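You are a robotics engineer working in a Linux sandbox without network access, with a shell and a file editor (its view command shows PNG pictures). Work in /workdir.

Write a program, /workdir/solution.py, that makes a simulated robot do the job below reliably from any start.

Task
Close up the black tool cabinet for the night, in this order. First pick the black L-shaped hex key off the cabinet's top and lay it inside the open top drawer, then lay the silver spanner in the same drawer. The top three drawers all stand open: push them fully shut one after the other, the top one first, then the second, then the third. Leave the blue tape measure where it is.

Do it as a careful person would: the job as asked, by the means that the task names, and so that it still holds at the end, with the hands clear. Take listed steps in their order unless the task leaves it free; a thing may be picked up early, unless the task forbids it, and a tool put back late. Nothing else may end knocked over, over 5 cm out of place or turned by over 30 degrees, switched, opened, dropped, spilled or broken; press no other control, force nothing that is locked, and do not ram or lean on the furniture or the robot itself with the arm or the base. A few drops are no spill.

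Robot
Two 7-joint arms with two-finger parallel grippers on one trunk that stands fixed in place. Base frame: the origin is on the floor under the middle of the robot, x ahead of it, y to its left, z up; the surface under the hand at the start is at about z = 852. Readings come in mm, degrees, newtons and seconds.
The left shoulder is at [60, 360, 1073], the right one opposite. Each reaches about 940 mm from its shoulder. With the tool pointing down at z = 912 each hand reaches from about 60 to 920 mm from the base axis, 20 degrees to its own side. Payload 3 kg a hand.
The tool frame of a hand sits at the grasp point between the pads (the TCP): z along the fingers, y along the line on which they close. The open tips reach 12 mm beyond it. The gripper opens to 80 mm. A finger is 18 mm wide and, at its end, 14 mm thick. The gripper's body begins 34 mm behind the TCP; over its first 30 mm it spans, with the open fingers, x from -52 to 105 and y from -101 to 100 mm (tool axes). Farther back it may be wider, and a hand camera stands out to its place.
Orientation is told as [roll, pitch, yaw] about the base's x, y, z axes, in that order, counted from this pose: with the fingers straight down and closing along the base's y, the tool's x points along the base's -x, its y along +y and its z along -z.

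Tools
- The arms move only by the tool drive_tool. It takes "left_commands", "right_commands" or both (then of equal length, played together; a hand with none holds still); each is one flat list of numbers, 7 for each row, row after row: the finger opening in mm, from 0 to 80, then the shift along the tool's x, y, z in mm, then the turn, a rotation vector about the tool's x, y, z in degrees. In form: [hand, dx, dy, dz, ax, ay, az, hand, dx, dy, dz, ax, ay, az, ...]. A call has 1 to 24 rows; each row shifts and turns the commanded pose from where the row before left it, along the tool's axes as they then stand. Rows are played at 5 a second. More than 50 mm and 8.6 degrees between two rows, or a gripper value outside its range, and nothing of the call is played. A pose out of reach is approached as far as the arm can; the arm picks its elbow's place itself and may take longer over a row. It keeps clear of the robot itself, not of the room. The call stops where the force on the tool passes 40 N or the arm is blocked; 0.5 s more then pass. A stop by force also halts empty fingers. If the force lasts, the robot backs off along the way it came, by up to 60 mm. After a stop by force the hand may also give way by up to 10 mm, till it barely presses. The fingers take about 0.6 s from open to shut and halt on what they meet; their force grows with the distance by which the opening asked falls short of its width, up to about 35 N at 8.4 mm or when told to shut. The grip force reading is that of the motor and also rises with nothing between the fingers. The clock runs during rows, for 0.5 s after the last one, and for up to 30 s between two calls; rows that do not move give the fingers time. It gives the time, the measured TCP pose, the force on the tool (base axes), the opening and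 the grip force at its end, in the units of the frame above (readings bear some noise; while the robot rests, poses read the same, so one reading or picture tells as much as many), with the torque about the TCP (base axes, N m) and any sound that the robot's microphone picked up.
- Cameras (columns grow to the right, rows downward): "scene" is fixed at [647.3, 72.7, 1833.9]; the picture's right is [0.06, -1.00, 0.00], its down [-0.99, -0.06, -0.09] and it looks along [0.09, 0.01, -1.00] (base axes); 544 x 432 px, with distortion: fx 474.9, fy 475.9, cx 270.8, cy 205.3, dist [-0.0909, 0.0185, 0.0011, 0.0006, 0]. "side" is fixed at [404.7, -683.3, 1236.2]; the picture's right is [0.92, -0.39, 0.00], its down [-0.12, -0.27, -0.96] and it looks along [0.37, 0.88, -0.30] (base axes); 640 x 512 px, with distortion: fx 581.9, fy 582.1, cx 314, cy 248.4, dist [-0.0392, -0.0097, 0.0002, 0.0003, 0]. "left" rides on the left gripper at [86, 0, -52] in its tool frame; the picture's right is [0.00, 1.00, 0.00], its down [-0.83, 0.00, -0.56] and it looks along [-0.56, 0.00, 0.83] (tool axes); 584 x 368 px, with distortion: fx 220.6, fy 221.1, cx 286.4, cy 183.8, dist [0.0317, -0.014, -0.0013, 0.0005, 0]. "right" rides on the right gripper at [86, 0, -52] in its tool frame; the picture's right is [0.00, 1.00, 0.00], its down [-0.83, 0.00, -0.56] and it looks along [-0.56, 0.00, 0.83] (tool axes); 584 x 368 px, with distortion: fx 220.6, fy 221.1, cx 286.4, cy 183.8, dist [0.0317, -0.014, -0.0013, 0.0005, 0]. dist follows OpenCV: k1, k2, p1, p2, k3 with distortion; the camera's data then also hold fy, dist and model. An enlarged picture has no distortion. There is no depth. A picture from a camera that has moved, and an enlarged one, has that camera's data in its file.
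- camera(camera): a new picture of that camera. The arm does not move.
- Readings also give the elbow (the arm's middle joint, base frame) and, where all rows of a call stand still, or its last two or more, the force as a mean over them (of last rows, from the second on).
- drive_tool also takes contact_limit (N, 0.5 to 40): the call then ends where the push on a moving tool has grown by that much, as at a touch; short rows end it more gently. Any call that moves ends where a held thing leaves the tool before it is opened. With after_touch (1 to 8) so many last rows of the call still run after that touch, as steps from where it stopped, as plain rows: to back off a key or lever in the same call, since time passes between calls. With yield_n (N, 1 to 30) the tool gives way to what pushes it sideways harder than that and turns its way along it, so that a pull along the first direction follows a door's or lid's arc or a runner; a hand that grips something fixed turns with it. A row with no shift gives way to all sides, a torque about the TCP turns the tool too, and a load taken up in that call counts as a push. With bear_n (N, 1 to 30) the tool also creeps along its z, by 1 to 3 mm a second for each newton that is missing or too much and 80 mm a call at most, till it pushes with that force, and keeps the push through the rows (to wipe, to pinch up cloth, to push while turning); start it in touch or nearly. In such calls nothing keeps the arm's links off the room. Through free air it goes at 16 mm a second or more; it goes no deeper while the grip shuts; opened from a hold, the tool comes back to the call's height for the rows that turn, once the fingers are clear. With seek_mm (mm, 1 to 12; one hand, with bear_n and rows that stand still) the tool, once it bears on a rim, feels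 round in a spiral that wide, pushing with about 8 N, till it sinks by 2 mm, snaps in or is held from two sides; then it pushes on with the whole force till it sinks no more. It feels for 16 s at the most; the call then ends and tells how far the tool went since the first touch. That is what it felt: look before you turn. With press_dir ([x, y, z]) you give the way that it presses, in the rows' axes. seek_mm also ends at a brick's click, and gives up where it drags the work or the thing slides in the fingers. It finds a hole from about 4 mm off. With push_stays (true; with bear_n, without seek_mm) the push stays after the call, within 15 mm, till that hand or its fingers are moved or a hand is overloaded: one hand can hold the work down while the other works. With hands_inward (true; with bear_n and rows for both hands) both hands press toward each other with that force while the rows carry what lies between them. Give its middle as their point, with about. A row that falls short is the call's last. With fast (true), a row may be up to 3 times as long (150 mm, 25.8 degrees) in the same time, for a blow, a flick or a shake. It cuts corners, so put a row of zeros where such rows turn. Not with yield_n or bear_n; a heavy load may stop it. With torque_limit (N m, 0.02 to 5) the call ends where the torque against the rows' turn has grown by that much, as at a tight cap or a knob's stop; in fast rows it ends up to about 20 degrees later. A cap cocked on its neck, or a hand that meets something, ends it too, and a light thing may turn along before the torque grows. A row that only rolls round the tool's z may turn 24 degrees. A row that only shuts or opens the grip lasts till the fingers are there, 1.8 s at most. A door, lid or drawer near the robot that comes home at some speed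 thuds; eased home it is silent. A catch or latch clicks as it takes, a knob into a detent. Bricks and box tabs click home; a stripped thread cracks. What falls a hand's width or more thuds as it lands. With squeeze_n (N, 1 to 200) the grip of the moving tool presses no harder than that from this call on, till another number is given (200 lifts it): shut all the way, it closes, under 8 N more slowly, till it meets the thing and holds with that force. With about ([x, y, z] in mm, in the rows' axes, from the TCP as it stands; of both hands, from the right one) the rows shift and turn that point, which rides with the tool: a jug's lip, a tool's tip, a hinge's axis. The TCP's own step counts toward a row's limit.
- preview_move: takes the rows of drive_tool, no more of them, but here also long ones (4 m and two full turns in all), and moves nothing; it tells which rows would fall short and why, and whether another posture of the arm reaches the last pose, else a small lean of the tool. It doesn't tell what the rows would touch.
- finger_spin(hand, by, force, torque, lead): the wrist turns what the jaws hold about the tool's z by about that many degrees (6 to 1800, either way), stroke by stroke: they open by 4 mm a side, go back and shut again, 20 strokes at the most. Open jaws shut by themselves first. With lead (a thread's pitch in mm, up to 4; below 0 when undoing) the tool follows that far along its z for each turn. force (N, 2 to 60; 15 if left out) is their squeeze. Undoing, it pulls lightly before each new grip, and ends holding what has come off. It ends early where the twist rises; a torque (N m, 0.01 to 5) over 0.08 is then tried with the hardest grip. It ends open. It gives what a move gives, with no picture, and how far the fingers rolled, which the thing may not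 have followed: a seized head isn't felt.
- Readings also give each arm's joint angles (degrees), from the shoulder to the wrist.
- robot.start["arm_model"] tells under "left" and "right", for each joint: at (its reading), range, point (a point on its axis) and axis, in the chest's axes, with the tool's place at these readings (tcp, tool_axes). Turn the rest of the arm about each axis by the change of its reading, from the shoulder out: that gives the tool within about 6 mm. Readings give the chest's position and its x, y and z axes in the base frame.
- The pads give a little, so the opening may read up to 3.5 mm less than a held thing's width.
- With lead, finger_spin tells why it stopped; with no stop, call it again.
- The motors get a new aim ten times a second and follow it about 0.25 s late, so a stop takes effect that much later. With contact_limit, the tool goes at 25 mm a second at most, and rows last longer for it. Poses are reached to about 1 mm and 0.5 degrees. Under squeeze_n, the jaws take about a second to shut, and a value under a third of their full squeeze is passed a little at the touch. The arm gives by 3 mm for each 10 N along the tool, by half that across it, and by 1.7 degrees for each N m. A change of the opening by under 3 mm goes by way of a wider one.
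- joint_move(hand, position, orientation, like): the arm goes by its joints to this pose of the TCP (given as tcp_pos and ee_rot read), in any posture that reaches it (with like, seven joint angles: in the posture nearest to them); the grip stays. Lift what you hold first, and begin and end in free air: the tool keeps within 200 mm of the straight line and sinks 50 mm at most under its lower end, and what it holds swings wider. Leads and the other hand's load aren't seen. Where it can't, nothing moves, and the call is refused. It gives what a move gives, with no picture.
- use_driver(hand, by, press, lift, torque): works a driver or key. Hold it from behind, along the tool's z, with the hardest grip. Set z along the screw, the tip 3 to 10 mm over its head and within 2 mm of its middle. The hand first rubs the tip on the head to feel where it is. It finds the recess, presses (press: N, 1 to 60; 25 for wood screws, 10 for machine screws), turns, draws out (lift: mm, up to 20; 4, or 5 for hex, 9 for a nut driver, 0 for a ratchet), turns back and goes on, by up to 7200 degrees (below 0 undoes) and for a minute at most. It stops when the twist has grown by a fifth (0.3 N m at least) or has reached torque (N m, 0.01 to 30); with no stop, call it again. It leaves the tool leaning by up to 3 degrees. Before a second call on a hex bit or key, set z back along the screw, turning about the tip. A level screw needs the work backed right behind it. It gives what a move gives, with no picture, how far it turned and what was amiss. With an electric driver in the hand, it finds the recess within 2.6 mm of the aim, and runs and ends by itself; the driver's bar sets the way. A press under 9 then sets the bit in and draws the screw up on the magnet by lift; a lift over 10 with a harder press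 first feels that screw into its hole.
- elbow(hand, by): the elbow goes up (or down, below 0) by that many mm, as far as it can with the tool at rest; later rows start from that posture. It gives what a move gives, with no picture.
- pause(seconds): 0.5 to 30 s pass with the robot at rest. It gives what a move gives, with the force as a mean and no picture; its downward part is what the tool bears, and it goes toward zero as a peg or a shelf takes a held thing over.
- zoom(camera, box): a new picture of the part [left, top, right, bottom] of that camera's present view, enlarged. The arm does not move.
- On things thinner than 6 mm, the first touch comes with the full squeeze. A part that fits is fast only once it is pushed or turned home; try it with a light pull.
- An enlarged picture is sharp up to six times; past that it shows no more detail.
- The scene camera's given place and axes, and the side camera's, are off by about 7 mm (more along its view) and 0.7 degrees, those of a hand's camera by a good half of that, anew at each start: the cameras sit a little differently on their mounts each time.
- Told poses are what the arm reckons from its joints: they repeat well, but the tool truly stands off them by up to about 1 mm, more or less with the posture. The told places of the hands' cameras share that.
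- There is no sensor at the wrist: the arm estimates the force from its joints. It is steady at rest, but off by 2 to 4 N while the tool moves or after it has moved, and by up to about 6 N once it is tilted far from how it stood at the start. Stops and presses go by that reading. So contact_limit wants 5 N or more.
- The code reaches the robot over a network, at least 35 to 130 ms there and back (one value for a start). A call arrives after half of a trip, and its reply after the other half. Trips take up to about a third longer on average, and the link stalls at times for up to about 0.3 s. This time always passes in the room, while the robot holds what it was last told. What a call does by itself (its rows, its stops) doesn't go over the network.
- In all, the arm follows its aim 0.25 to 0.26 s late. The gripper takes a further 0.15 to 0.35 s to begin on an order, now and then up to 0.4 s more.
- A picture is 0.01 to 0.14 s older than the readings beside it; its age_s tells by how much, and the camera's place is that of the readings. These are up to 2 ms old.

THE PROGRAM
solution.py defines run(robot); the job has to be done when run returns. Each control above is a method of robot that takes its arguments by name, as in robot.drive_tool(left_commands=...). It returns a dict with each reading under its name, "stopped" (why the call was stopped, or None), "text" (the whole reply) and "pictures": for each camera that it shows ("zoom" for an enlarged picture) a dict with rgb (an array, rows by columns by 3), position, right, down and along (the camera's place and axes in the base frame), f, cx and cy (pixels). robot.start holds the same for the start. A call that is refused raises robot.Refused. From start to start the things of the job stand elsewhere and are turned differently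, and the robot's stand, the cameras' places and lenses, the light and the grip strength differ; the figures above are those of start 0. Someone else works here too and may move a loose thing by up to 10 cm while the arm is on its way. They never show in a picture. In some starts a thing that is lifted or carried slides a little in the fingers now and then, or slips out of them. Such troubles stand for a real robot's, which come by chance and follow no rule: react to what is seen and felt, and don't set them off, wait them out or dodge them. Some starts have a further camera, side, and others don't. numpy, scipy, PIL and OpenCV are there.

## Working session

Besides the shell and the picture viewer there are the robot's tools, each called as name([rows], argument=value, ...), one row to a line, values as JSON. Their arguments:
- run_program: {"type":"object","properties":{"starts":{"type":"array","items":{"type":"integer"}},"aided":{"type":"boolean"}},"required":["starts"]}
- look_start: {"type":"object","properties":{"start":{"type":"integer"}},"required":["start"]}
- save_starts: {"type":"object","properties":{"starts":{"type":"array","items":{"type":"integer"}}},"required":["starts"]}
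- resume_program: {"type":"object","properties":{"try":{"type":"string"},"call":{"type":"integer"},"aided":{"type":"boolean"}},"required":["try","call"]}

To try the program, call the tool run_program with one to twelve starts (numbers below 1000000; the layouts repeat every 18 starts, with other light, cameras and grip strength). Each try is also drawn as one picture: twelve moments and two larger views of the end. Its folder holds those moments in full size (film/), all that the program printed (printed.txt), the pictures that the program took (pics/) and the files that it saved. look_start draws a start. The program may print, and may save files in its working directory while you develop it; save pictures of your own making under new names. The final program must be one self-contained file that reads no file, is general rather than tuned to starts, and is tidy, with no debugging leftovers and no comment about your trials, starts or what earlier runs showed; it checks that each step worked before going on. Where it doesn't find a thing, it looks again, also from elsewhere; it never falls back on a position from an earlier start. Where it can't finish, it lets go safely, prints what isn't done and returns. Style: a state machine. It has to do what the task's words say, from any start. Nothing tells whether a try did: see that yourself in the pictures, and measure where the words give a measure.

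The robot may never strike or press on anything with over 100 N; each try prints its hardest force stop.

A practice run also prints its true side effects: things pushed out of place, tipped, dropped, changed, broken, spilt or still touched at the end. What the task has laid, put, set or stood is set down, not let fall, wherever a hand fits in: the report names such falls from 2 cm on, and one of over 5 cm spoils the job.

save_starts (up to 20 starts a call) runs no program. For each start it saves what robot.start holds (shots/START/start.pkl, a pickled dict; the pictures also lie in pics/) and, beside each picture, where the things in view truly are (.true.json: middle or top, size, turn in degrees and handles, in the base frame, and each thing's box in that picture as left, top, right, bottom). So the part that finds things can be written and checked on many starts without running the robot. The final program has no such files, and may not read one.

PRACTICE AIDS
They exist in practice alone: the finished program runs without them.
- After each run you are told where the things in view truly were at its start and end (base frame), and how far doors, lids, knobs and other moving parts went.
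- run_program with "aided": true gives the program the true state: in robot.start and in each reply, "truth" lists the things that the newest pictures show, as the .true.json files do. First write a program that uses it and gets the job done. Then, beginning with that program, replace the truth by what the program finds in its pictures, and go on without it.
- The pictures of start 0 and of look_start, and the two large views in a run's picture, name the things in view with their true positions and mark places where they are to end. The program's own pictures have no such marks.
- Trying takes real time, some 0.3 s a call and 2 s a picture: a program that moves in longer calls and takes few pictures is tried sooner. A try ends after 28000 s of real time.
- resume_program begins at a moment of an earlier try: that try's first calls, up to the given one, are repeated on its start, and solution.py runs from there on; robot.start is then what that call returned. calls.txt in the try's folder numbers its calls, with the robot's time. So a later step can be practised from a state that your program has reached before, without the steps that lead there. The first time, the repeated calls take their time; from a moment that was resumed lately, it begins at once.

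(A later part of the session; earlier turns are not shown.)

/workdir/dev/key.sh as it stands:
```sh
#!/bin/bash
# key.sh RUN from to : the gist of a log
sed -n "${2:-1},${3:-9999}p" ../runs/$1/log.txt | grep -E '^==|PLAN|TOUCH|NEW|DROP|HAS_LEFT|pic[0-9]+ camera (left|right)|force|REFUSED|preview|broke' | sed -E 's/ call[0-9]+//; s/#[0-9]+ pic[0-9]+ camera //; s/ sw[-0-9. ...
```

```bash
cd /workdir/dev; cat src/20_plan.py
```

```text
# ---------------------------------------------------------------- planning

BODY_ROOM, FINGER_ROOM, LOAD_ROOM, ARM_ROOM = 5.0, 2.0, 6.0, 20.0
HOVER_UP, HOVER_BACK = 24.0, 75.0
LIFT, RELEASE, PUSH_RUN_UP = 32.0, 22.0, 30.0
ALONG_HANDLE = np.arange(-200.0, 201.0, 50.0)
PINCH_PITCHES = (-20.0, -10.0, -5.0, 0.0, 5.0, 10.0, 20.0, 25.0, 30.0)
PRESSES = ((0.0, -6.0), (0.0, 0.0), (0.0, 6.0), (-20.0, 9.0),    # a pitch, and the tool's x where the tips touch
           (20.0, -9.0), (30.0, -9.0), (40.0, -9.0), (48.0, -9.0))


def cheapest(entries):
    """Entries that begin with their cost, in the order of it."""
    return sorted(entries, key=lambda entry: entry[0])


@dataclass
class Touch:
    """How a hand takes hold of a thing, and its way on from there."""
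    hand: str
    pose: np.ndarray
    thing: Thing
    cost: float
    width: float = 0.0                    # of the bar between the fingers; 0 for a press from above
    opening: float = 0.0
    swivel: float = 0.0
    way: list = None

    @property
    def above(self):
        return shifted(self.pose, z=HOVER_UP)

    @property
    def hover(self):
        return backed(self.above, HOVER_BACK)

    @property
    def approach(self):
        return [self.hover, backed(self.above, HOVER_BACK / 2), self.above, self.pose]

    @property
    def stations(self):
        return [self.hover, self.pose, self.way[-1]]

    @property
    def load(self):
        return in_hand(self.thing.spheres(), self.pose)

    def taken_to(self, pose):
        """The thing, once it has gone along with the hand to a pose on the same level."""
        return self.thing.moved(self.pose[:2], pose[:2] - self.pose[:2], pose[3] - self.pose[3])

    def resembles(self, other):
        change = np.abs(self.pose - other.pose)
        return self.hand == other.hand and np.linalg.norm(change[:3]) < 25.0 and change[3:].max() < 13.0

    def repeats(self, other):
        return self.resembles(other) and self.width == other.width and self.thing.apart(other.thing) < 10.0


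@dataclass
class Push:
    """A straight push on a drawer's handle, while the hand may lean further over."""
    hand: str
    drawer: int
    b: float
    yaw: float
    pitches: tuple                        # at the start and at the end
    length: float
    cost: float = 0.0
    swivel: float = 0.0

    def pose(self, out):
        """The pose with the fingertips on the handle's lip when the drawer is out so far."""
        pitch = np.interp(out, (15.0, self.length), self.pitches[::-1])
        pose = np.array([-HANDLE - out, self.b, HANDLE_Z - LIP / 2 - self.drawer * DRAWER_STEP, self.yaw, pitch])
        tips = np.array([(-9.0, y, 12.0) for y in (-14.0, 14.0)]) @ tool_axes(pose).T
        return shifted(pose, -tips[:, 0].max(), 0.0, -tips[0, 2])

    @property
    def stations(self):
        return [self.pose(share * self.length) for share in (1.0, 0.5, 0.0)]

    def repeats(self, other):
        return self.hand == other.hand and abs(self.b - other.b) < 75.0


class Planner:
    """Finds poses and ways that the arms reach and that keep clear of the cabinet and the things."""

    def __init__(self, cabinet, arms, others, failed=()):
        self.cabinet, self.arms, self.failed = cabinet, arms, failed
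        self.loose = [solid for thing in others for solid in thing.solids()]
        self.solids = np.array(cabinet.solids() + self.loose)

    def standing_on(self, z):
        """The solids that rise above a surface."""
        return self.solids[self.solids[:, 2] + self.solids[:, 5] > z + 1.0]

    def room(self, hand, pose, opening, load=None):
        """The clearance of a hand in free air, with what it holds."""
        spheres = [self.arms[hand].spheres(pose), carried(finger_spheres(opening), pose)]
        if load is not None:
            spheres.append(carried(load, pose))
        return clearance(np.vstack(spheres), self.solids)

    def passable(self, hand, poses, opening, load=None, room=LOAD_ROOM):
        way = between(poses, 20.0, 8.0)
        return (all(self.arms[hand].allows(pose) for pose in way)
                and all(self.room(hand, pose, opening, load) >= room for pose in way))

    def elbow(self, hand, poses):
        """The swivel that takes the arm best through the poses, and its cost; None if none does."""
        arm, best = self.arms[hand], None
        for swivel in (0.0, -15.0, 15.0, -30.0, 30.0):
            joints, cost = None, 0.0
            for pose in poses:
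                joints = arm.posture(pose, swivel, joints)
                room = -np.inf if joints is None else clearance(arm.links(joints), self.solids)
                if room < ARM_ROOM:
                    break
                slack = np.abs(arm.limits - joints[:, None]).min()
                cost = max(cost, 0.1 * abs(swivel) + 0.25 * max(0.0, 80.0 - room) + 0.5 * max(0.0, 20.0 - slack)
                           + 0.1 * max(0.0, abs(joints[4]) - 50.0))
            else:
                if best is None or cost < best[1]:
                    best = swivel, cost
            if best and best[1] <= 0.1 * (abs(swivel) + 15.0):
                break
        return best

    def route(self, hand, start, end, opening):
        """Waypoints for an empty hand: straight if that is clear, else upright over everything."""
        arm = self.arms[hand]

        def raised(pose):
            return shifted(pose, z=max(0.0, TRAVEL_Z - pose[2]))

        def overhead(pose):
            high = raised(pose) * (1.0, 1.0, 1.0, 1.0, 0.0)
            while arm.stretch(high) > STRETCH[1] - 40.0:
                high = shifted(high, *(10.0 * unit(arm.shoulder[:2] - high[:2])))
            return high

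        room = min(30.0, self.room(hand, start, opening) - 1.0, self.room(hand, end, opening) - 1.0)
        for middle in ([], [np.array([*end[:2], *start[2:]])], [np.array([*start[:2], *end[2:]])],
                       [overhead(start)], [overhead(end)], [raised(start)], [raised(end)],
                       [overhead(start), overhead(end)], [overhead(start), raised(end)], [raised(start), overhead(end)],
                       [raised(start), raised(end)]):
            if self.passable(hand, [start, *middle, end], opening, room=room):
                return [*middle, end]
        return [raised(start), overhead(start), overhead(end), raised(end), end]

    def hops(self, hand, start, waypoints, swivel):
        """A way in short steps, each with a swivel that keeps the elbow clear; the last has the given one."""
        poses = between([start, *waypoints], 120.0, 35.0)
        return [(pose, (self.elbow(hand, [pose]) or (swivel,))[0]) for pose in poses[:-1]] + [(poses[-1], swivel)]

    def stands(self, poses):
        """Of some poses (hand, pose), those that are well in reach and clear, with their swivels, easiest first."""
        found = []
        for hand, pose in poses:
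            arm = self.arms[hand]
            pose = arm.unwound(pose)
            elbow = arm.allows(pose) and self.room(hand, pose, 80.0) > 40.0 and self.elbow(hand, [pose])
            if elbow:
                cost = elbow[1] + 0.02 * abs(arm.stretch(pose) - 550.0) + 0.02 * abs(arm.twist(pose))
                found.append((cost, hand, pose, elbow[0]))
        return [stand[1:] for stand in cheapest(found)]

    def parking(self, hand, eye):
        """A roomy pose near the shoulder, off to its side, in which the arm hides little of the cabinet from an eye."""
        arm, found = self.arms[hand], []
        rays = unit(Chart((80.0, 0.0), 320.0, 40.0).points(TOP_Z).reshape(-1, 1, 3) - eye)
        for aside in (0.0, 15.0, 30.0, 55.0, 80.0):
            yaw = arm.ahead + arm.side * aside
            pose = np.array([*(arm.shoulder + turn((340.0, 0.0, 130.0), yaw)), yaw, 0.0])
            spheres = np.r_[arm.links(arm.plain_posture(pose)), arm.spheres(pose)]
            hidden = (np.linalg.norm(np.cross(rays, spheres[:, :3] - eye), axis=2) < spheres[:, 3] + 12.0).any(axis=1)
            tight = max(0.0, 80.0 - self.room(hand, pose, 80.0))
            found.append((2.0 * tight + 100.0 * hidden.mean() + 0.2 * abs(aside - 30.0), pose))
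        return cheapest(found)[0][1]

    def ranked(self, touches, steps, like, most):
        """The best few touches that pass all the steps; each step may add to their cost."""
        good = []
        for touch in sorted(touches, key=lambda each: each.cost):
            bound = good[0].cost + 6.0 if good else np.inf
            if touch.cost > bound or len(good) == most:
                break
            wanted = (like is None or touch.resembles(like)) and not any(touch.repeats(other) for other in self.failed)
            if wanted and all(step(touch) and touch.cost < bound for step in steps):
                good = sorted(good + [touch], key=lambda each: each.cost)
        return good

    def fit_body(self, touch):
        arm = self.arms[touch.hand]
        if not all(arm.allows(pose) for pose in touch.approach):
            return False
        room = clearance(np.vstack([arm.spheres(pose) for pose in touch.approach]), self.solids)
        touch.cost += 1.5 * max(0.0, 14.0 - room)
        return room >= BODY_ROOM

    def fit_elbow(self, touch):
        found = self.elbow(touch.hand, touch.stations)
        if found:
            touch.swivel, touch.cost = found[0], touch.cost + found[1]
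        return bool(found)

    # ------------------------------------------------------------ lifting a thing into the drawer

    def picks(self, thing, like=None, most=10):
        """Pinches that take a thing into the drawer, best first; at the rim's height if it lies across that."""
        touches = []
        if thing.z == TOP_Z and thing.spot([(x, 0.0) for x, *_ in thing.shape.holds])[:, 0].min() < 2.0:
            thing = replace(thing, z=RIM_Z)
        for (x, y, direction, width), arm, flip, pitch in itertools.product(
                thing.shape.holds, self.arms.values(), (0.0, 180.0), PINCH_PITCHES):
            spot = thing.spot((x, y))
            offset = np.linalg.norm(spot - thing.middle)
            pose = arm.unwound(np.array([*spot, thing.z + tip_drop(pitch), thing.yaw + direction + flip, pitch]))
            if offset < 45.0 and arm.allows(pose):
                cost = (0.5 * abs(pitch) + 0.25 * offset + 0.002 * offset ** 2
                        + 0.25 * max(0.0, arm.stretch(pose) - 680.0) + 0.03 * abs(arm.twist(pose)))
                touches.append(Touch(arm.hand, pose, thing, cost, width))
        return self.ranked(touches, (self.fit_body, self.fit_fingers, self.fit_carry, self.fit_elbow), like, most)

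    def fit_fingers(self, touch):
        """Give a pinch the opening that leaves its fingers the most room."""
        around, best = self.standing_on(touch.thing.z), -np.inf
        near = np.r_[around, touch.thing.solids()]
        for opening in touch.width + np.array([4, 6, 8, 11, 15, 20, 26, 34]):
            fingers = [carried(finger_spheres(opening), pose) for pose in touch.approach[2:]]
            if clearance(fingers[-1], around) < 0.5:
                break
            room = min(12.0, clearance(np.vstack(fingers), near))
            if room > best:
                best, touch.opening = room, opening
        touch.cost += 0.25 * (12.0 - best) ** 2
        return best >= FINGER_ROOM and self.passable(touch.hand, touch.approach[:3], touch.opening, room=3.0)

    def fit_carry(self, touch):
        found = self.carry_way(touch.hand, touch.pose, touch.load, touch.width)
        if found:
            touch.way, touch.cost = found[0], touch.cost + found[1]
        return bool(found)

    def carry_way(self, hand, start, load, width):
        """The lowest clear way from a pose to a berth, and its cost; None if there is none."""
        for cost, berth in itertools.islice(self.berths(hand, start, load, width), 8):
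            for lift in (LIFT, 55.0, 85.0, TOP_Z - FLOOR_Z + LIFT):
                up, over = shifted(start, z=lift), shifted(berth, z=start[2] + lift - berth[2])
                for way in ([up, over], [up, np.array([*over[:3], *up[3:]]), over]):
                    if self.passable(hand, way, width, load):
                        return [*way, berth], cost + 0.1 * (lift - LIFT)
        return None

    def berths(self, hand, start, load, width):
        """Poses that lay the load on the drawer's floor, best first, each with its cost."""
        arm, pitch = self.arms[hand], start[4]
        gap, found = self.cabinet.out[0] - PANEL, []
        low = np.r_[finger_spheres(width + RELEASE), load]
        for yaw in np.arange(0.0, 360.0, 6.0):
            pose = np.array([0.0, 0.0, FLOOR_Z + tip_drop(pitch), yaw, pitch])
            a, _, z, radius = carried(np.r_[BODY, low], pose).T
            inner = (a + radius)[z - radius < RIM_Z + 5.0].max()
            outer = (a - radius)[z - radius < PANEL_Z + 5.0].min()
            spare = (gap - inner + outer) / 2
            if spare < LOAD_ROOM:
                continue
            for b in np.arange(-200.0, 201.0, 40.0):
                berth = arm.unwound(shifted(pose, -inner - spare, b))
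                if arm.allows(berth):
                    cost = (2.0 * max(0.0, 18.0 - spare) + 0.04 * abs(berth[3] - start[3]) + 0.015 * abs(b - start[1])
                            + 0.01 * abs(b) + 0.1 * max(0.0, abs(arm.stretch(berth) - 550.0) - 110.0)
                            + 0.2 * max(0.0, 80.0 - math.dist(berth[:3], start[:3])))
                    found.append((cost, spare, berth))
        around, laid = self.standing_on(FLOOR_Z), [solid for solid in self.loose if solid[2] < TOP_Z]
        for cost, spare, berth in cheapest(found)[:150]:
            needed = max(LOAD_ROOM, min(spare, 14.0) - 2.0)
            if (clearance(carried(low, berth), laid) > 30.0 and clearance(carried(low, berth), around) >= needed
                    and clearance(arm.spheres(berth), self.solids) >= needed):
                yield cost, berth

    # ------------------------------------------------------------ sliding a thing to where it can be lifted

    def slides(self, thing, like=None, askew=False):
        """Presses with shut fingertips on a thing's back, which draw it to a better place, best first.

        A thing that is askew, leaning or on its edge, is drawn across its length, which lays it flat.
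        """
        touches = []
        for (x, y, direction, _), arm, yaw, (pitch, tip) in itertools.product(
                thing.shape.holds, self.arms.values(), np.arange(0.0, 360.0, 15.0), PRESSES):
            spot = thing.spot((x, y))
            pose = np.array([*spot, thing.z + thing.shape.height, thing.yaw + direction + yaw, pitch])
            pose = arm.unwound(shifted(pose, *(-tool_axes(pose) @ (tip, 0.0, 12.0))))
            if arm.allows(pose):
                lengthwise = abs(np.sin(np.radians(yaw))) ** 4 if tip else 0.0
                cost = (0.3 * abs(pitch) + 0.2 * np.linalg.norm(spot - thing.middle) + 15.0 * lengthwise
                        + 0.4 * max(0.0, arm.stretch(pose) - 680.0) + 0.03 * abs(arm.twist(pose)))
                touches.append(Touch(arm.hand, pose, thing, cost))
        havens = self.havens(thing, askew)
        steps = self.fit_body, lambda touch: self.fit_slide(touch, havens), self.fit_elbow
        return self.ranked(touches, steps, like, 6) if havens else []

    def lean_for(self, upright):
        """The least pitch at which a hand reaches a pinch."""
        return next((pitch for pitch in np.arange(0.0, 26.0, 5.0) for arm in self.arms.values() for flip in (0.0, 180.0)
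                     if arm.stretch(upright + (0.0, 0.0, 0.0, flip, pitch)) < 700.0), 60.0)

    def havens(self, thing, askew):
        """Some places from which the thing could be lifted, even if it turns a little, as (cost, thing lying there)."""
        x, y, direction, _ = min(thing.shape.holds, key=lambda hold: math.dist(hold[:2], thing.shape.balance))
        around, spots = self.standing_on(thing.z), thing.spot([hold[:2] for hold in thing.shape.holds])
        tall, found = [solid for solid in self.loose if solid[2] > RIM_Z], []
        depths = np.arange(45.0, 260.0, 20.0) if thing.z == TOP_Z else -np.arange(60.0, self.cabinet.out[0] - 60, 15.0)
        for a, b, angle in itertools.product(depths, np.arange(-280.0, 281.0, 35.0), np.arange(-66.0, 67.0, 22.0)):
            there = thing.moved(thing.middle, (a, b) - thing.middle, angle)
            pinch = np.array([*there.spot((x, y)), thing.z + tip_drop(0.0), there.yaw + direction, 0.0])
            leans = [self.lean_for(pinch + (0.0, 0.0, 0.0, slip, 0.0)) for slip in (0.0, -12.0, 12.0)]
            if leans[0] > 25.0 or clearance(there.spheres(), around) < 16.0:
                continue
            room = max(clearance(carried(BODY, pinch + (0.0, 0.0, 0.0, flip, 0.0)), around) for flip in (0.0, 180.0))
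            swept = [thing.moved(thing.middle, share * (there.middle - thing.middle), share * angle).spheres()
                     for share in np.linspace(0.1, 1.0, 10)]
            tight = min(12.0, clearance(np.vstack(swept), around))
            if room > BODY_ROOM and tight > min(5.0, clearance(thing.spheres(), around)):
                ball = [*pinch[:2], thing.z + 5.0, 0.0]
                along, across = np.abs(turn(there.middle - thing.middle, -thing.yaw))
                cost = (0.6 * np.mean(leans) + 0.03 * math.dist(there.middle, thing.middle) + 0.006 * angle ** 2
                        + 0.6 * max(0.0, 55.0 - clearance(ball, around)) + max(0.0, 18.0 - room)
                        + 0.15 * max(0.0, 130.0 - clearance(ball, tall)) + 12.0 - tight
                        + askew * (max(0.0, 35.0 - across) + 0.5 * max(0.0, along - across / 2)))
                found.append((cost + 0.5 * thing.strays(there, spots).min(), cost, there))
        best = cheapest(found)[:24]
        return list(itertools.islice(((cost, there) for _, cost, there in best if self.picks(there, most=1)), 8))

    def fit_slide(self, touch, havens):
        """Give a press its way to the best haven that it reaches, else a part of such a way."""
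        arm, thing, fingers = self.arms[touch.hand], touch.thing, finger_spheres(0.0)
        around = self.standing_on(thing.z)
        if clearance(np.vstack([carried(fingers, pose) for pose in touch.approach]), around) < 3.0:
            return False
        spot = touch.pose[:2] + 12.0 * tool_axes(touch.pose)[:2, 2]
        havens = cheapest((cost + 0.5 * thing.strays(there, spot), there) for cost, there in havens)
        for share, (cost, there) in itertools.product((1.0, 0.6, 0.3), havens):
            shift, angle = share * (there.middle - thing.middle), share * (there.yaw - thing.yaw)
            end = touch.pose + (0.0, 0.0, 0.0, angle, 0.0)
            end[:2] = thing.middle + shift + turn(touch.pose[:2] - thing.middle, angle)
            above = shifted(end, z=HOVER_UP)
            way = between([touch.pose, end, above, backed(above, HOVER_BACK)], 15.0, 6.0)
            if (all(arm.allows(pose) for pose in way)
                    and all(clearance(carried(fingers, pose), around) > 3.0 for pose in way)
                    and all(clearance(arm.spheres(pose), self.solids) > BODY_ROOM for pose in way)):
                touch.way, touch.cost = [end], touch.cost + cost + 100.0 * (1.0 - share)
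                return True
        return False

    # ------------------------------------------------------------ moving a drawer

    def pushes(self, index, hand_at_work):
        """Ways to push a drawer shut with the fingertips on its handle, best first."""
        out, found = self.cabinet.out[index], []
        solids = np.array(self.cabinet.with_drawer(index, 0.0).solids() + self.loose)
        for arm, b, yaw, first, last in itertools.product(
                self.arms.values(), ALONG_HANDLE, (0.0, -12.0, 12.0), (-25.0, -35.0, -45.0), (-35.0, -45.0, -55.0)):
            push = Push(arm.hand, index, b, yaw, (first, last), out + PUSH_RUN_UP)
            start, end = push.pose(push.length), push.pose(0.0)
            if first < last or not (arm.allows(start) and arm.allows(end)):
                continue
            room = min(clearance(arm.spheres(end), solids), clearance(arm.spheres(push.pose(out)), self.solids))
            bend = min(arm.plain_posture(pose)[5] for pose in (start, end))
            if room > BODY_ROOM + 3.0:
                push.cost = (0.03 * abs(b) + 0.3 * abs(yaw) + 0.15 * (first - last) + 0.06 * abs(arm.twist(start))
                             + 0.8 * max(0.0, 20.0 - room) + 0.3 * max(0.0, 10.0 - bend)
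                             + 0.1 * max(0.0, 430.0 - arm.stretch(start), arm.stretch(end) - 660.0)
                             + 6.0 * (arm.hand != hand_at_work))
                found.append(push)
        return self.ranked(found, (self.fit_elbow,), None, 4)

    def pull(self):
        """The easiest way to draw the top drawer out further with the fingertips behind its front, or None.

        Gives (hand, poses from above to the end, swivel). The drawer stays clear of the robot and in reach for a push.
        """
        out = self.cabinet.out[0]
        columns = [(*arm.shoulder[:2], HANDLE_Z, 90.0) for arm in self.arms.values()]
        for wider in np.arange(min(out + 80.0, RUNNER), out + 24.0, -14.0):
            then = self.cabinet.with_drawer(0, wider)
            if clearance(columns, then.drawer_solids(0)) < 0.0 or not Planner(then, self.arms, []).pushes(0, None):
                continue
            ends = ((hand, np.array([PANEL + 9.0 - wider, b, PANEL_Z + 80.0, 0.0, 0.0]))
                    for hand in HANDS for b in ALONG_HANDLE)
            for hand, end, _ in self.stands(ends):
                above = shifted(end, a=wider - out + 14.0)
                poses = [above, shifted(above, z=-88.0), shifted(end, z=-88.0)]
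                clear = self.passable(hand, poses[:2], 0.0) and self.arms[hand].allows(poses[2])
                elbow = clear and self.elbow(hand, poses)
                if elbow:
                    return hand, poses, elbow[0]
        return None
```

```bash
cd /workdir/dev; ./key.sh 026_start8 1 200 200; ./key.sh 026_start8 275 700 200; cat ../runs/026_start8/printed.txt | tail -20; cat harness.py | head -150
```

```text
LOCATE
SURVEY | left key[105 166 965]y-26 ner[130 -159 964]y-118
SEEK
APPROACH | PLAN pick left [91 149 972 -27 0] open35.0 cost11 -> [-74 80 864 -18 0] n3 0.8s
AIM | left key[104 165 965]y-26 ner[128 -160 964]y-118 | PLAN pick left [93 154 972 -26 0] open35.0 cost11 -> [-74 80 864 -18 0] n3 1.1s | left key[104 168 965]y-26 ner[129 -157 964]y-118 | HAS_LEFT F
PINCH | TOUCH 0.2
CARRY | DROP at a5 step24
RECOVER | left key[-32 10 857]y-124 ner[129 -157 964]y-118
SEEK | NEW False 2.59 hex key s0.2 [-26 42] 235 z960 err[20.1 4.8] -1.2 | NEW True 2.53 hex key s0.2 [-18 62] 235 z852 err[-1.0 0.2] -1.2
APPROACH | PLAN SLIDE left [-63 7 873 -5 0] open0.0 cost116 -> [-94 26 873 -31 0] n1 7.1s
AIM | left key[-32 10 857]y-124 ner[129 -157 964]y-118 | PLAN SLIDE left [-63 7 873 -5 0] open0.0 cost112 -> [-94 47 873 -31 0] n1 2.5s
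SLIDE | TOUCH 0.7
AIM | left key[-62 31 857]y-151 ner[129 -157 964]y-118
APPROACH | PLAN pick left [-76 44 865 28 -5] open35.0 cost29 -> [-74 -40 865 -24 -5] n3 1.3s
AIM | left key[-62 30 857]y-151 ner[129 -157 964]y-118 | PLAN pick left [-79 42 865 29 -5] open35.0 cost28 -> [-74 -40 865 -24 -5] n3 0.4s | left key[-62 31 857]y-151 ner[129 -156 964]y-118 | HAS_LEFT
PINCH | TOUCH 0.3
CARRY | DROP at a17 step28
RECOVER | left key[22 -23 965]y114 ner[129 -156 964]y-118
SEEK | NEW True 2.33 hex key s0.2 [55 -63] 115 z960 err[0.0 4.8] 0.9
APPROACH | PLAN SLIDE left [41 -32 981 -50 0] open0.0 cost10 -> [172 -0 981 -50 0] n1 2.5s
AIM | left key[22 -23 965]y114 ner[129 -156 964]y-118 | PLAN SLIDE left [41 -32 981 -50 0] open0.0 cost10 -> [172 -0 981 -50 0] n1 2.5s
SLIDE | TOUCH 0.2
AIM | left key[141 3 965]y116 ner[129 -157 964]y-118
APPROACH | PLAN pick left [161 2 972 -64 0] open35.0 cost9 -> [-71 0 864 -12 0] n3 0.5s
AIM | left key[141 3 965]y116 ner[128 -156 964]y-118 | PLAN pick left [161 2 972 -64 0] open35.0 cost9 -> [-71 0 864 -12 0] n3 0.5s | left key[140 3 965]y116 ner[128 -157 964]y-118 | HAS_LEFT False he
PINCH | TOUCH 0.3


PINCH | TOUCH 0.1
CARRY
LAY | TOUCH 0.2
CONFIRM | left key[-89 -28 857]y-12 ner[128 -157 964]y-118
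APPROACH | PLAN SLIDE left [129 -160 983 -74 -20] open0.0 cost22 -> [87 -107 983 -74 -20] n1 3.1s
AIM | left key[-89 -28 857]y-12 ner[128 -157 964]y-118 | PLAN SLIDE left [129 -162 983 -74 -20] open0.0 cost23 -> [87 -107 983 -74 -20] n1 3.8s
SLIDE | TOUCH -3.0
AIM | left key[-89 -28 857]y-12 ner[87 -103 964]y-120
APPROACH | PLAN pick left [87 -104 973 -121 -5] open39.0 cost25 -> [-106 -160 865 -138 -5] n3 0.7s
AIM | left key[-89 -28 857]y-12 ner[87 -103 964]y-120 | PLAN pick left [86 -105 973 -119 -5] open39.0 cost25 -> [-106 -160 865 -138 -5] n3 0.2s | left key[-89 -29 857]y-12 ner[87 -103 964]y-120 | HAS_
PINCH | TOUCH 0.3
CARRY | DROP at a82 step31
RECOVER | left key[-89 -29 857]y-12 ner[57 -119 969]y-153
SEEK | NEW True 4.01 spanner s0.5 [56 -117] 205 z960 err[0.1 -2.2] -2.0
APPROACH | PLAN SLIDE left [50 -117 981 -5 0] open0.0 cost71 -> [122 38 981 -27 0] n1 2.7s
AIM | left key[-89 -29 857]y-12 ner[57 -119 969]y-153 | PLAN SLIDE left [50 -117 981 -5 0] open0.0 cost71 -> [122 38 981 -27 0] n1 2.7s
SLIDE | TOUCH 4.0
AIM | left key[-89 -29 857]y-12 ner[91 -43 969]y-169
APPROACH | PLAN SLIDE left [94 -45 981 -48 0] open0.0 cost21 -> [127 70 981 -48 0] n1 2.8s
AIM | left key[-89 -29 857]y-12 ner[91 -43 969]y-169 | PLAN SLIDE left [94 -44 981 -48 0] open0.0 cost21 -> [127 70 981 -48 0] n1 2.7s
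SLIDE | TOUCH 2.3
AIM | left key[-89 -29 857]y-12 ner[94 -27 964]y-166
APPROACH | PLAN pick left [97 -26 972 13 0] open39.0 cost21 -> [-92 80 864 -36 0] n3 0.5s
AIM | left key[-89 -29 857]y-12 ner[94 -27 964]y-166 | PLAN pick left [98 -25 972 14 0] open39.0 cost21 -> [-92 80 864 -36 0] n3 0.7s | left key[-89 -29 857]y-12 ner[94 -27 964]y-166 | HAS_LEFT False 
PINCH | TOUCH 0.2
CARRY | DROP at a60 step33
RECOVER | left key[-89 -29 857]y-12 ner[86 48 964]y138
SEEK | NEW True 3.84 spanner s0.5 [86 49] 140 z960 err[1.3 -0.4] 1.9
APPROACH | PLAN SLIDE left [86 49 981 -40 0] open0.0 cost8 -> [207 104 981 -40 0] n1 3.0s
AIM | left key[-89 -29 857]y-12 ner[86 48 964]y138 | PLAN SLIDE left [86 49 981 -40 0] open0.0 cost8 -> [207 104 981 -40 0] n1 3.0s
SLIDE | TOUCH -2.7
AIM | left key[-89 -29 857]y-12 ner[195 100 964]y121
APPROACH | PLAN pick left [198 97 972 -59 0] open39.0 cost17 -> [-92 80 864 -36 0] n3 1.3s
AIM | left key[-89 -29 857]y-12 ner[195 100 964]y121 | PLAN pick left [197 97 972 -60 0] open39.0 cost17 -> [-92 80 864 -36 0] n3 0.7s | left key[-89 -29 857]y-12 ner[195 100 964]y121 | HAS_LEFT False
PINCH | TOUCH 0.1
CARRY | DROP at a-9 step22
RECOVER | left key[-89 -29 857]y-12 ner[20 65 969]y100
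SEEK | NEW True 3.85 spanner s0.5 [20 68] 100 z960 err[2.9 -0.5] -0.1
APPROACH | PLAN SLIDE left [25 42 981 -5 0] open0.0 cost42 -> [70 42 981 -5 0] n1 2.6s
AIM | left key[-89 -29 857]y-12 ner[20 65 969]y100 | PLAN SLIDE left [25 42 981 -5 0] open0.0 cost42 -> [70 42 981 -5 0] n1 2.1s
SLIDE | TOUCH 2.2
AIM | left key[-89 -29 857]y-12 ner[34 66 964]y96
APPROACH | PLAN pick left [38 39 972 -84 0] open21.0 cost42 -> [-75 40 864 -18 0] n3 0.9s
AIM | left key[-89 -29 857]y-12 ner[34 66 964]y96 | PLAN pick left [37 36 972 -85 0] open19.0 cost44 -> [-75 40 864 -18 0] n3 0.7s | left key[-89 -29 857]y-12 ner[34 66 964]y96 | HAS_LEFT False spanne
PINCH | TOUCH 0.3
CARRY
LAY | TOUCH 0.7
CONFIRM | left key[-89 -29 857]y-12 ner[-104 50 856]y163
STOP

Not done: the top drawer isn't shut; the second drawer isn't shut; the third drawer isn't shut.
LOCA SURV SEEK APPR AIM PINC CARR RECO SEEK APPR AIM SLID AIM APPR AIM PINC CARR RECO SEEK APPR AIM SLID AIM APPR AIM PINC CARR RECO SEEK APPR AIM SLID AIM APPR AIM PINC CARR LAY CONF APPR AIM SLID AIM APPR AIM PINC CARR RECO SEEK APPR AIM SLID AIM APPR AIM SLID AIM APPR AIM PINC CARR RECO SEEK APPR AIM SLID AIM APPR AIM PINC CARR RECO SEEK APPR AIM SLID AIM APPR AIM PINC CARR LAY CONF STOP


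# ======== development harness
import pickle, time, traceback, builtins
_LOG=[]
def print(*a):
    t=' '.join(map(str,a)); _LOG.append(t)
    if not t.startswith(('  ','==')): builtins.print(t)
def _truth_world(T):
    t=T['top tool cabinet drawer']; yaw=T['top tool cabinet drawer inside']['yaw']+90; a=turn((1.,0),yaw)
    o=(np.array(t['handles'][0][:2])+a*t['now']+np.array(t['centre'][:2])+a*(t['now']-163)+np.array(T['top tool cabinet drawer inside']['top'][:2])+a*(t['now']-253))/3
    return Cabinet(o+31*a,yaw,[220.,100.,100.])
_NAMES={KEY:('large hex key',(50,18)),SPANNER:('spanner',(0,0)),TAPE:('tape measure',(0,0))}
def _force(rig,h): return turn(rig.now[h+"_wrist_force"],-rig.cabinet.yaw)
def _f(v,n=1): return '['+' '.join(f'{x:.{n}f}' for x in v)+']'
class _Log:
    def __init__(s,robot):
        s.r=robot; s.start=robot.start; s.Refused=robot.Refused; s.T={}; s.pics=[]; s.tag=''; s.now=dict(robot.start); s.up(robot.start); s.n=0; s.job=None
        s.cab=_truth_world(s.T) if s.T else None
    def up(s,r):
        for t in r.get('truth',[]): s.T[t['name']]=t
    def __getattr__(s,name):
        def f(**k):
            s.n+=1
            try: r=getattr(s.r,name)(**k)
            except s.Refused as e: print(f'  #{s.n} REFUSED {name} {e}'); raise
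            s.up(r); s.now.update({a:b for a,b in r.items() if a not in('pictures','truth')})
            for c,p in r.get('pictures',{}).items():
                j=s.job
                s.pics.append(dict(tag=s.tag,cam=k.get('camera'),pic=p,now={a:b for a,b in s.now.items() if a not in('pictures','truth','arm_model')},T=dict(s.T),seen=[t['name'] for t in r.get('truth',[])],
                    state=j.eyes.survey.state.copy(),out=list(j.rig.cabinet.out),things={t.shape.name:(t.at,t.yaw,t.z,t.mirror) for t in j.eyes.things.values()}))
                tr=[f"{t['name'][-3:]}{_f(j.rig.cabinet.from_base(t['centre']),0)}y{wrap(t['yaw']-j.rig.cabinet.yaw):.0f}" for t in r.get('truth',[]) if t['name'] in('large hex key','spanner')]
                print(f'  #{s.n} pic{len(s.pics)-1} {name} {k.get("camera")}',*tr)
            if name in('drive_tool','joint_move'):
                h=k.get('hand') or ('left' if 'left_commands' in k else 'right'); j=s.job; j.rig.now.update(r)
                extra=[l for l in r['text'].split('\n') if not l.startswith(('left','right','t:','chest','stop'))]
                print(f"  #{s.n} t{r['t']:.0f} {h[0]} {'J' if name=='joint_move' else len(k[h+'_commands'])//7} p{_f(j.rig.pose(h))} F{_f(_force(j.rig,h),0)} g{r[h+'_finger_gap']} q{_f(r[h+'_joint angles'],0)}",
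                      ('dq'+_f(np.array(r[h+'_joint angles'])-k['like'],0)) if 'like' in k else '',(r['stopped'] or '').split(';')[0].replace('the force on the tool changed by as much as was asked','CONTACT').replace('(the readings are from after the stop)',''),extra or '')
            if name=='preview_move' and 'every row' not in r['text']: print('  preview',r['text'])
            return r
        return f
def _terr(L,job,t):
    if t is None: return 'None'
    s=f'{t.shape.name} s{t.score:.1f} {_f(t.at,0)} {t.yaw:.0f} z{t.z:.0f}'
    n,off=_NAMES[t.shape]
    if n in L.T:
        r=L.T[n]; c=job.rig.cabinet; y=r['yaw']-c.yaw; r=Thing(t.shape,c.from_base(r['centre'])[:2]-turn(off,y),y)
        s+=f' err{_f(turn(t.middle-r.middle,-r.yaw))} {wrap(t.yaw-r.yaw):.1f}'
    return s
def run(robot):
    if 'resume' in _INJECT:
        builtins.print(list(robot.start),list(robot.start.get('pictures',{})))
        import json
        p=json.load(open(_BEFORE+'.json')); p['rgb']=cv2.imread(_BEFORE+'.png')[:,:,::-1]
        st=dict(pickle.load(open('/workdir/shots/0/start.pkl','rb'))); st.pop('truth',None); st.update(robot.start); st.update(robot.pause(seconds=0.5))
        r=robot.camera(camera='scene'); st['pictures']=r['pictures']; st['truth']=r.get('truth',[])
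        class R:
            start=st; Refused=robot.Refused
            def __getattr__(s,n,r=robot): return getattr(r,n)
        robot=R()
    L=_Log(robot); job=L.job=Job(L)
    if 'resume' in _INJECT:
        sv=job.survey
        def survey():
            r=sv()
            if r is State.SEEK:
                job.eyes.scene=View('scene',p,job.eyes.survey.mount('scene')); job.visits[State.CARRY]=1
                if 'spanner' in _INJECT: job.to_lay.pop(0)
            return r
        job.survey=survey
    for st in State:
        if st is State.END: continue
        def wrapped(m=getattr(job,st.name.lower()),st=st):
            L.tag=st.name; print(f'== {st.name} t{L.now["t"]:.0f} call{L.n}'); return m()
        setattr(job,st.name.lower(),wrapped)
    m=job.eyes.measure
    def measure(*a,**k):
        m(*a,**k); c=job.rig.cabinet; S=job.eyes.survey
        print('  CAB',_f([*L.cab.from_base([*c.at,0])[:2],c.yaw-L.cab.yaw,c.out[0]-220]) if L.cab else _f([*c.at,c.yaw,c.out[0]]),'doubt',_f(S.doubt[:4]),[len(x[1]) for x in S.marks[-2:]],_f(S.mount(a[0].camera)))
    job.eyes.measure=measure
    sc=search_cabinet
    def _sc(v): r=sc(v); print(f'  SEARCH {r[0]:.1f}'); return r
    globals().update(search_cabinet=_sc)
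    for stc in STENCILS.values():
        def find(*a,f=stc.find): r=f(*a); print('  FIND',_terr(L,job,r)); return r
        def has_left(*a,f=stc.has_left): r=f(*a); print('  HAS_LEFT',r,_terr(L,job,a[2])); return r
        def find_new(*a,f=stc.find_new,stc=stc):
            cd=stc.candidates; got=[]
            stc.candidates=lambda *b: got.append(cd(*b)) or got[-1]
            r=f(*a); del stc.candidates; print('  NEW',bool(r),f'{got[0][0].score/stc.least:.2f}',_terr(L,job,got[0][0])); return r
        stc.find=find; stc.has_left=has_left; stc.find_new=find_new
    ft,mo=find_tape,measure_opening
    def _ft(*a): r=ft(*a); print('  FIND',_terr(L,job,r)); return r
    def _mo(*a): r=mo(*a); print('  OPENING',a[2],r); return r
    globals().update(find_tape=_ft,measure_opening=_mo)
    ch=job.choose
    def choose(like=None):
        t0=time.time(); g=ch(like)
        print('  PLAN',g and f"{'pick' if g.width else 'SLIDE'} {g.hand} {_f(g.pose,0)} sw{g.swivel} open{g.opening} cost{g.cost:.0f} -> {_f(g.way[-1],0)} n{len(g.way)} {time.time()-t0:.1f}s"); return g
    job.choose=choose
    pp=Planner.pushes
    def pushes(*a):
        r=pp(*a); print('  PUSH',r and f'{r[0].hand} {r[0].pitches} cost{r[0].cost:.0f} sw{r[0].swivel}',r and _f(r[0].pose(0.))); return r
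    Planner.pushes=pushes
    td=job.rig.touch_down
    def touch_down(h,p): r=td(h,p); print(f'  TOUCH {r:.1f} F{_f(_force(job.rig,h))}'); return r
    job.rig.touch_down=touch_down
    rng=np.random.default_rng(int(sum(robot.start['left_tcp_pos'])*10)+_SEED); done=set()
    if 'rim' in _INJECT:
        gl=job.glide
        def glide(hand,way,swivel):
            if L.tag=='CARRY' and job.touch.thing.shape not in done and job.touch.thing.z==TOP_Z:
                t=job.touch; done.add(t.thing.shape); a=rng.uniform(*_RANGE)
                for p in between([job.rig.pose(hand),*way],3.,3.):
                    th=t.thing.moved(t.pose[:2],p[:2]-t.pose[:2],p[3]-t.pose[3])
                    if th.middle[0]<a: break
                gl(hand,[p],swivel); job.rig.rest(); print(f'  DROP at {_f(th.middle)} yaw {wrap(th.yaw):.0f}'); job.rig.grip(hand,t.width+14); job.rig.rest(); job.rig.grip(hand,0.); job.rig.rest(); return 'slipped'
            return gl(hand,way,swivel)
        job.glide=glide
    if 'rain' in _INJECT:
        gl3=job.glide; count=Counter(); L.pending=None
        def glide3(hand,way,swivel):
            t=job.touch
            if L.tag=='CARRY' and count[t.thing.shape]<_RANGE[2]:
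                P=job.planner(without=t.thing.shape); cur=job.rig.pose(hand); z=TOP_Z+tip_drop(cur[4])+LIFT
                up=shifted(cur,z=max(0.,z-cur[2])); over=shifted(t.way[-1],z=z-t.way[-1][2])
                for k in range(40):
                    v=over+np.array([0,rng.uniform(-70,70),0,rng.uniform(-50,50),0]); v[0]=rng.uniform(60,150)
                    if P.passable(hand,[up,v,over],t.width,t.load): break
                else: return gl3(hand,way,swivel)
                count[t.thing.shape]+=1
                job.rig.move(hand,[up],step=20.); gl3(hand,[v],swivel)
                if not job.holding(): return 'slipped'
                step=rng.uniform(12,35); ps=between([job.rig.pose(hand),over],step,7.); rows=job.rig.rows(hand,ps)
                a=rng.uniform(*_RANGE[:2]); k=next((i for i,p in enumerate(ps) if t.taken_to(p).middle[0]<a),len(ps))
                rows[max(0,k-1):,0]=t.width+14; rows=np.r_[rows,[[t.width+14,0,0,0,0,0,0]]*2][:24]
                job.rig.call('drive_tool',**{hand+'_commands':rows.ravel().tolist()}); job.rig.opening[hand]=t.width+14; job.rig.rest(); job.rig.grip(hand,0.); job.rig.rest()
                print(f'  DROP at a{a:.0f} step{step:.0f}'); job.visits=Counter({State.CARRY:1}); job.failed=[]; job.misses=0
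                return 'slipped'
            return gl3(hand,way,swivel)
        job.glide=glide3
    if 'blind' in _INJECT:
        scn=job.eyes.scan
        def scan(view,wanted,*a):
            old=job.eyes.things.get(wanted); r=scn(view,wanted,*a)
            if job.visits[State.CARRY] and not job.visits[State.SLIDE] and L.tag!='CONFIRM':
                job.eyes.things.pop(wanted,None)
                if old: job.eyes.things[wanted]=old
                return False
            return r
```

```bash
cd /workdir/dev; grep -n "#121 " ../runs/026_start13/log.txt; n=$(grep -n "#121 " ../runs/026_start13/log.txt | cut -d: -f1); sed -n "$((n-40)),$((n+22))p" ../runs/026_start13/log.txt | cut -c1-230
```

```text
163:  #121 t189 l J p[-15.4 -45.7 947.7 -15.0 0.1] F[-12 -2 6] g0.0 q[30 34 0 88 0 58 16] dq[3 -3 0 7 0 -4 2] stopped (left hand): the force on the tool passed its limit at 40 N  
  #89 t140 l J p[-74.3 27.6 971.9 -14.8 0.2] F[-0 1 -1] g80.1 q[26 17 2 111 -0 52 13] dq[-2 -0 2 -0 -1 0 1]  
== AIM t141 call90
  #91 pic12 camera left key[-77 49 857]y151 ner[110 -161 964]y-168
  CAB [0.2 -0.0 0.1 -0.4] doubt [0.7 1.5 0.2 1.3] [11, 26] [0.1 0.8 -0.2 -0.2 -0.0 0.2]
  FIND hex key s2.4 [-46 13] 151 z852 err[4.8 22.7] 0.5
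  PLAN SLIDE left [-74 27 873 -15 0] sw0.0 open0.0 cost16 -> [-79 -77 873 7 0] n1 2.2s
  #93 t146 l 3 p[-74.3 27.9 971.8 -15.2 -0.0] F[-1 0 -2] g0.0 q[26 17 2 111 -0 52 13]   
  #94 t149 l 9 p[-73.9 26.0 897.5 -15.1 0.0] F[1 -1 -1] g0.0 q[26 24 2 113 -1 43 13]   
== SLIDE t150 call95
  #96 t151 l 5 p[-73.2 27.2 876.3 -14.8 0.1] F[0 0 1] g0.0 q[26 26 2 113 -1 41 14]   
  #97 t154 l 14 p[-73.2 26.9 873.8 -14.8 0.0] F[-1 -0 2] g0.0 q[26 26 2 113 -1 41 14]  stopped in row 9 (left hand): CONTACT 
  TOUCH 0.8 F[-0.4 0.1 1.4]
  #99 t156 l 1 p[-73.9 27.4 873.7 -15.3 0.0] F[0 -2 1] g0.0 q[26 26 2 113 -1 40 13]   
  #100 t160 l 18 p[-79.1 -77.4 873.3 7.0 0.0] F[0 2 6] g0.0 q[36 34 -1 100 0 46 42]   
  #102 t164 l 11 p[-78.7 -77.4 995.1 6.9 -0.0] F[-1 0 -1] g0.0 q[36 24 -0 97 0 59 42]   
  #103 t166 l 3 p[-78.7 -77.5 995.2 6.9 -0.0] F[-1 -1 -2] g79.5 q[36 24 -0 97 0 59 42]   
== AIM t167 call104
  #105 pic13 camera left key[-87 -51 857]y164 ner[110 -161 964]y-168
  CAB [0.5 0.3 0.0 -0.8] doubt [0.7 1.5 0.2 1.3] [26, 25] [-0.0 0.6 -0.2 -0.1 -0.0 0.3]
  FIND hex key s1.6 [-50 -80] 164 z852 err[5.7 23.3] -0.1
== APPROACH t167 call105
  PLAN pick left [-73 -73 864 -16 0] sw0.0 open43.0 cost11 -> [-70 40 864 -12 0] n3 0.8s
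  #106 t170 l J p[-73.0 -73.7 962.7 -16.1 0.3] F[0 -1 1] g79.5 q[35 27 0 97 -0 56 19] dq[-0 0 1 -0 -0 0 0]  
== AIM t171 call107
  #108 pic14 camera left key[-88 -51 857]y164 ner[109 -161 964]y-168
  CAB [0.3 -0.3 0.1 -0.6] doubt [0.7 1.5 0.2 1.3] [25, 26] [-0.1 0.7 -0.0 -0.2 0.0 0.1]
  FIND hex key s2.4 [-46 -80] 164 z852 err[2.4 23.0] -0.1
  PLAN pick left [-69 -73 864 -16 0] sw0.0 open35.0 cost11 -> [-70 40 864 -12 0] n3 0.3s
  #110 t173 l 3 p[-72.5 -72.5 963.1 -16.1 0.3] F[0 -0 1] g35.3 q[35 27 0 97 -0 56 19]   
  #111 t176 l 9 p[-69.3 -73.8 887.5 -16.1 -0.2] F[-0 -0 2] g35.3 q[34 33 1 99 -0 48 19]   
  #113 pic15 camera left key[-87 -51 857]y164 ner[109 -161 964]y-168
  HAS_LEFT False hex key s2.4 [-46 -80] 164 z852 err[2.4 23.0] -0.1
== PINCH t177 call113
  #114 t178 l 4 p[-69.5 -73.7 867.7 -16.1 -0.2] F[-0 -0 0] g35.3 q[34 35 1 99 -0 45 19]   
  #115 t181 l 14 p[-69.4 -73.2 864.6 -16.1 0.2] F[0 1 0] g35.3 q[34 36 1 99 -0 46 19]  stopped in row 10 (left hand): CONTACT 
  TOUCH 0.6 F[-0.1 1.4 -0.3]
  #117 t184 l 3 p[-69.3 -73.3 864.6 -16.1 0.2] F[-0 1 -1] g8.1 q[34 36 1 99 -0 46 19]   
== CARRY t185 call118
  #119 t186 l 4 p[-70.2 -73.8 895.6 -16.1 0.2] F[0 1 -1] g9.5 q[34 33 1 99 -0 49 19]   
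  #120 t187 l 6 p[-70.3 -72.8 925.1 -16.1 -0.4] F[-1 -0 1] g0.0 q[34 30 1 99 -1 51 19]  stopped in row 3 (left hand): the held thing left the tool 
  #121 t189 l J p[-15.4 -45.7 947.7 -15.0 0.1] F[-12 -2 6] g0.0 q[30 34 0 88 0 58 16] dq[3 -3 0 7 0 -4 2] stopped (left hand): the force on the tool passed its limit at 40 N  
== RECOVER t189 call121
  #122 t190 l 3 p[-19.1 -49.3 947.2 -14.8 -0.1] F[-9 -5 -0] g29.1 q[31 34 0 89 0 57 16]   
  #123 t192 l 5 p[-15.3 -45.7 996.9 -14.9 0.0] F[2 0 -1] g31.1 q[30 31 0 86 0 63 16]   
  #124 t194 l 3 p[-15.3 -45.7 996.8 -14.9 0.0] F[2 0 -0] g80.1 q[30 31 0 86 0 63 16]   
  #126 pic16 camera left key[-85 -60 857]y162 ner[109 -161 964]y-168
  FIND hex key s3.1 [-40 -91] 162 z852 err[-2.9 22.2] 0.5
== APPROACH t195 call126
  PLAN pick left [-72 -81 864 -18 0] sw0.0 open35.0 cost7 -> [-70 0 864 -12 0] n3 0.5s
  #127 t197 l J p[-73.0 -80.5 997.0 -15.0 -0.0] F[-1 0 -1] g80.1 q[34 25 2 94 -1 60 21] dq[-1 -0 2 0 -1 -0 0]  
  #128 t198 l J p[-72.0 -80.9 963.3 -17.7 -0.1] F[-1 -0 1] g80.1 q[34 28 2 96 -1 56 18] dq[-2 0 2 0 -1 -0 0]  
== AIM t199 call129
  #130 pic17 camera left key[-85 -60 857]y162 ner[109 -161 964]y-168
  CAB [0.5 0.1 0.0 -0.8] doubt [0.7 1.5 0.2 1.3] [26, 26] [-0.1 0.5 -0.1 -0.1 0.0 0.2]
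  FIND hex key s2.8 [-46 -91] 162 z852 err[2.5 23.2] 0.0
  PLAN pick left [-78 -81 865 -18 5] sw0.0 open35.0 cost12 -> [-75 0 865 0 5] n3 0.4s
  #132 t202 l 3 p[-72.3 -81.3 963.2 -17.5 -0.1] F[-2 -0 0] g35.3 q[34 28 2 96 -1 56 18]   
  #133 t204 l 10 p[-79.2 -80.4 887.9 -18.2 5.1] F[-1 -2 0] g35.3 q[33 35 3 95 -0 55 18]   
  #135 pic18 camera left key[-86 -60 857]y162 ner[109 -161 964]y-168
  HAS_LEFT False hex key s2.8 [-46 -91] 162 z852 err[2.5 23.2] 0.0
== PINCH t206 call135
  #136 t207 l 4 p[-77.0 -80.9 869.7 -18.1 5.1] F[-1 -0 -0] g35.3 q[33 37 3 94 0 53 17]   
  #137 t210 l 16 p[-78.1 -80.3 865.3 -17.7 5.1] F[0 -0 2] g35.3 q[33 37 3 95 -0 53 18]  stopped in row 9 (left hand): CONTACT 
```

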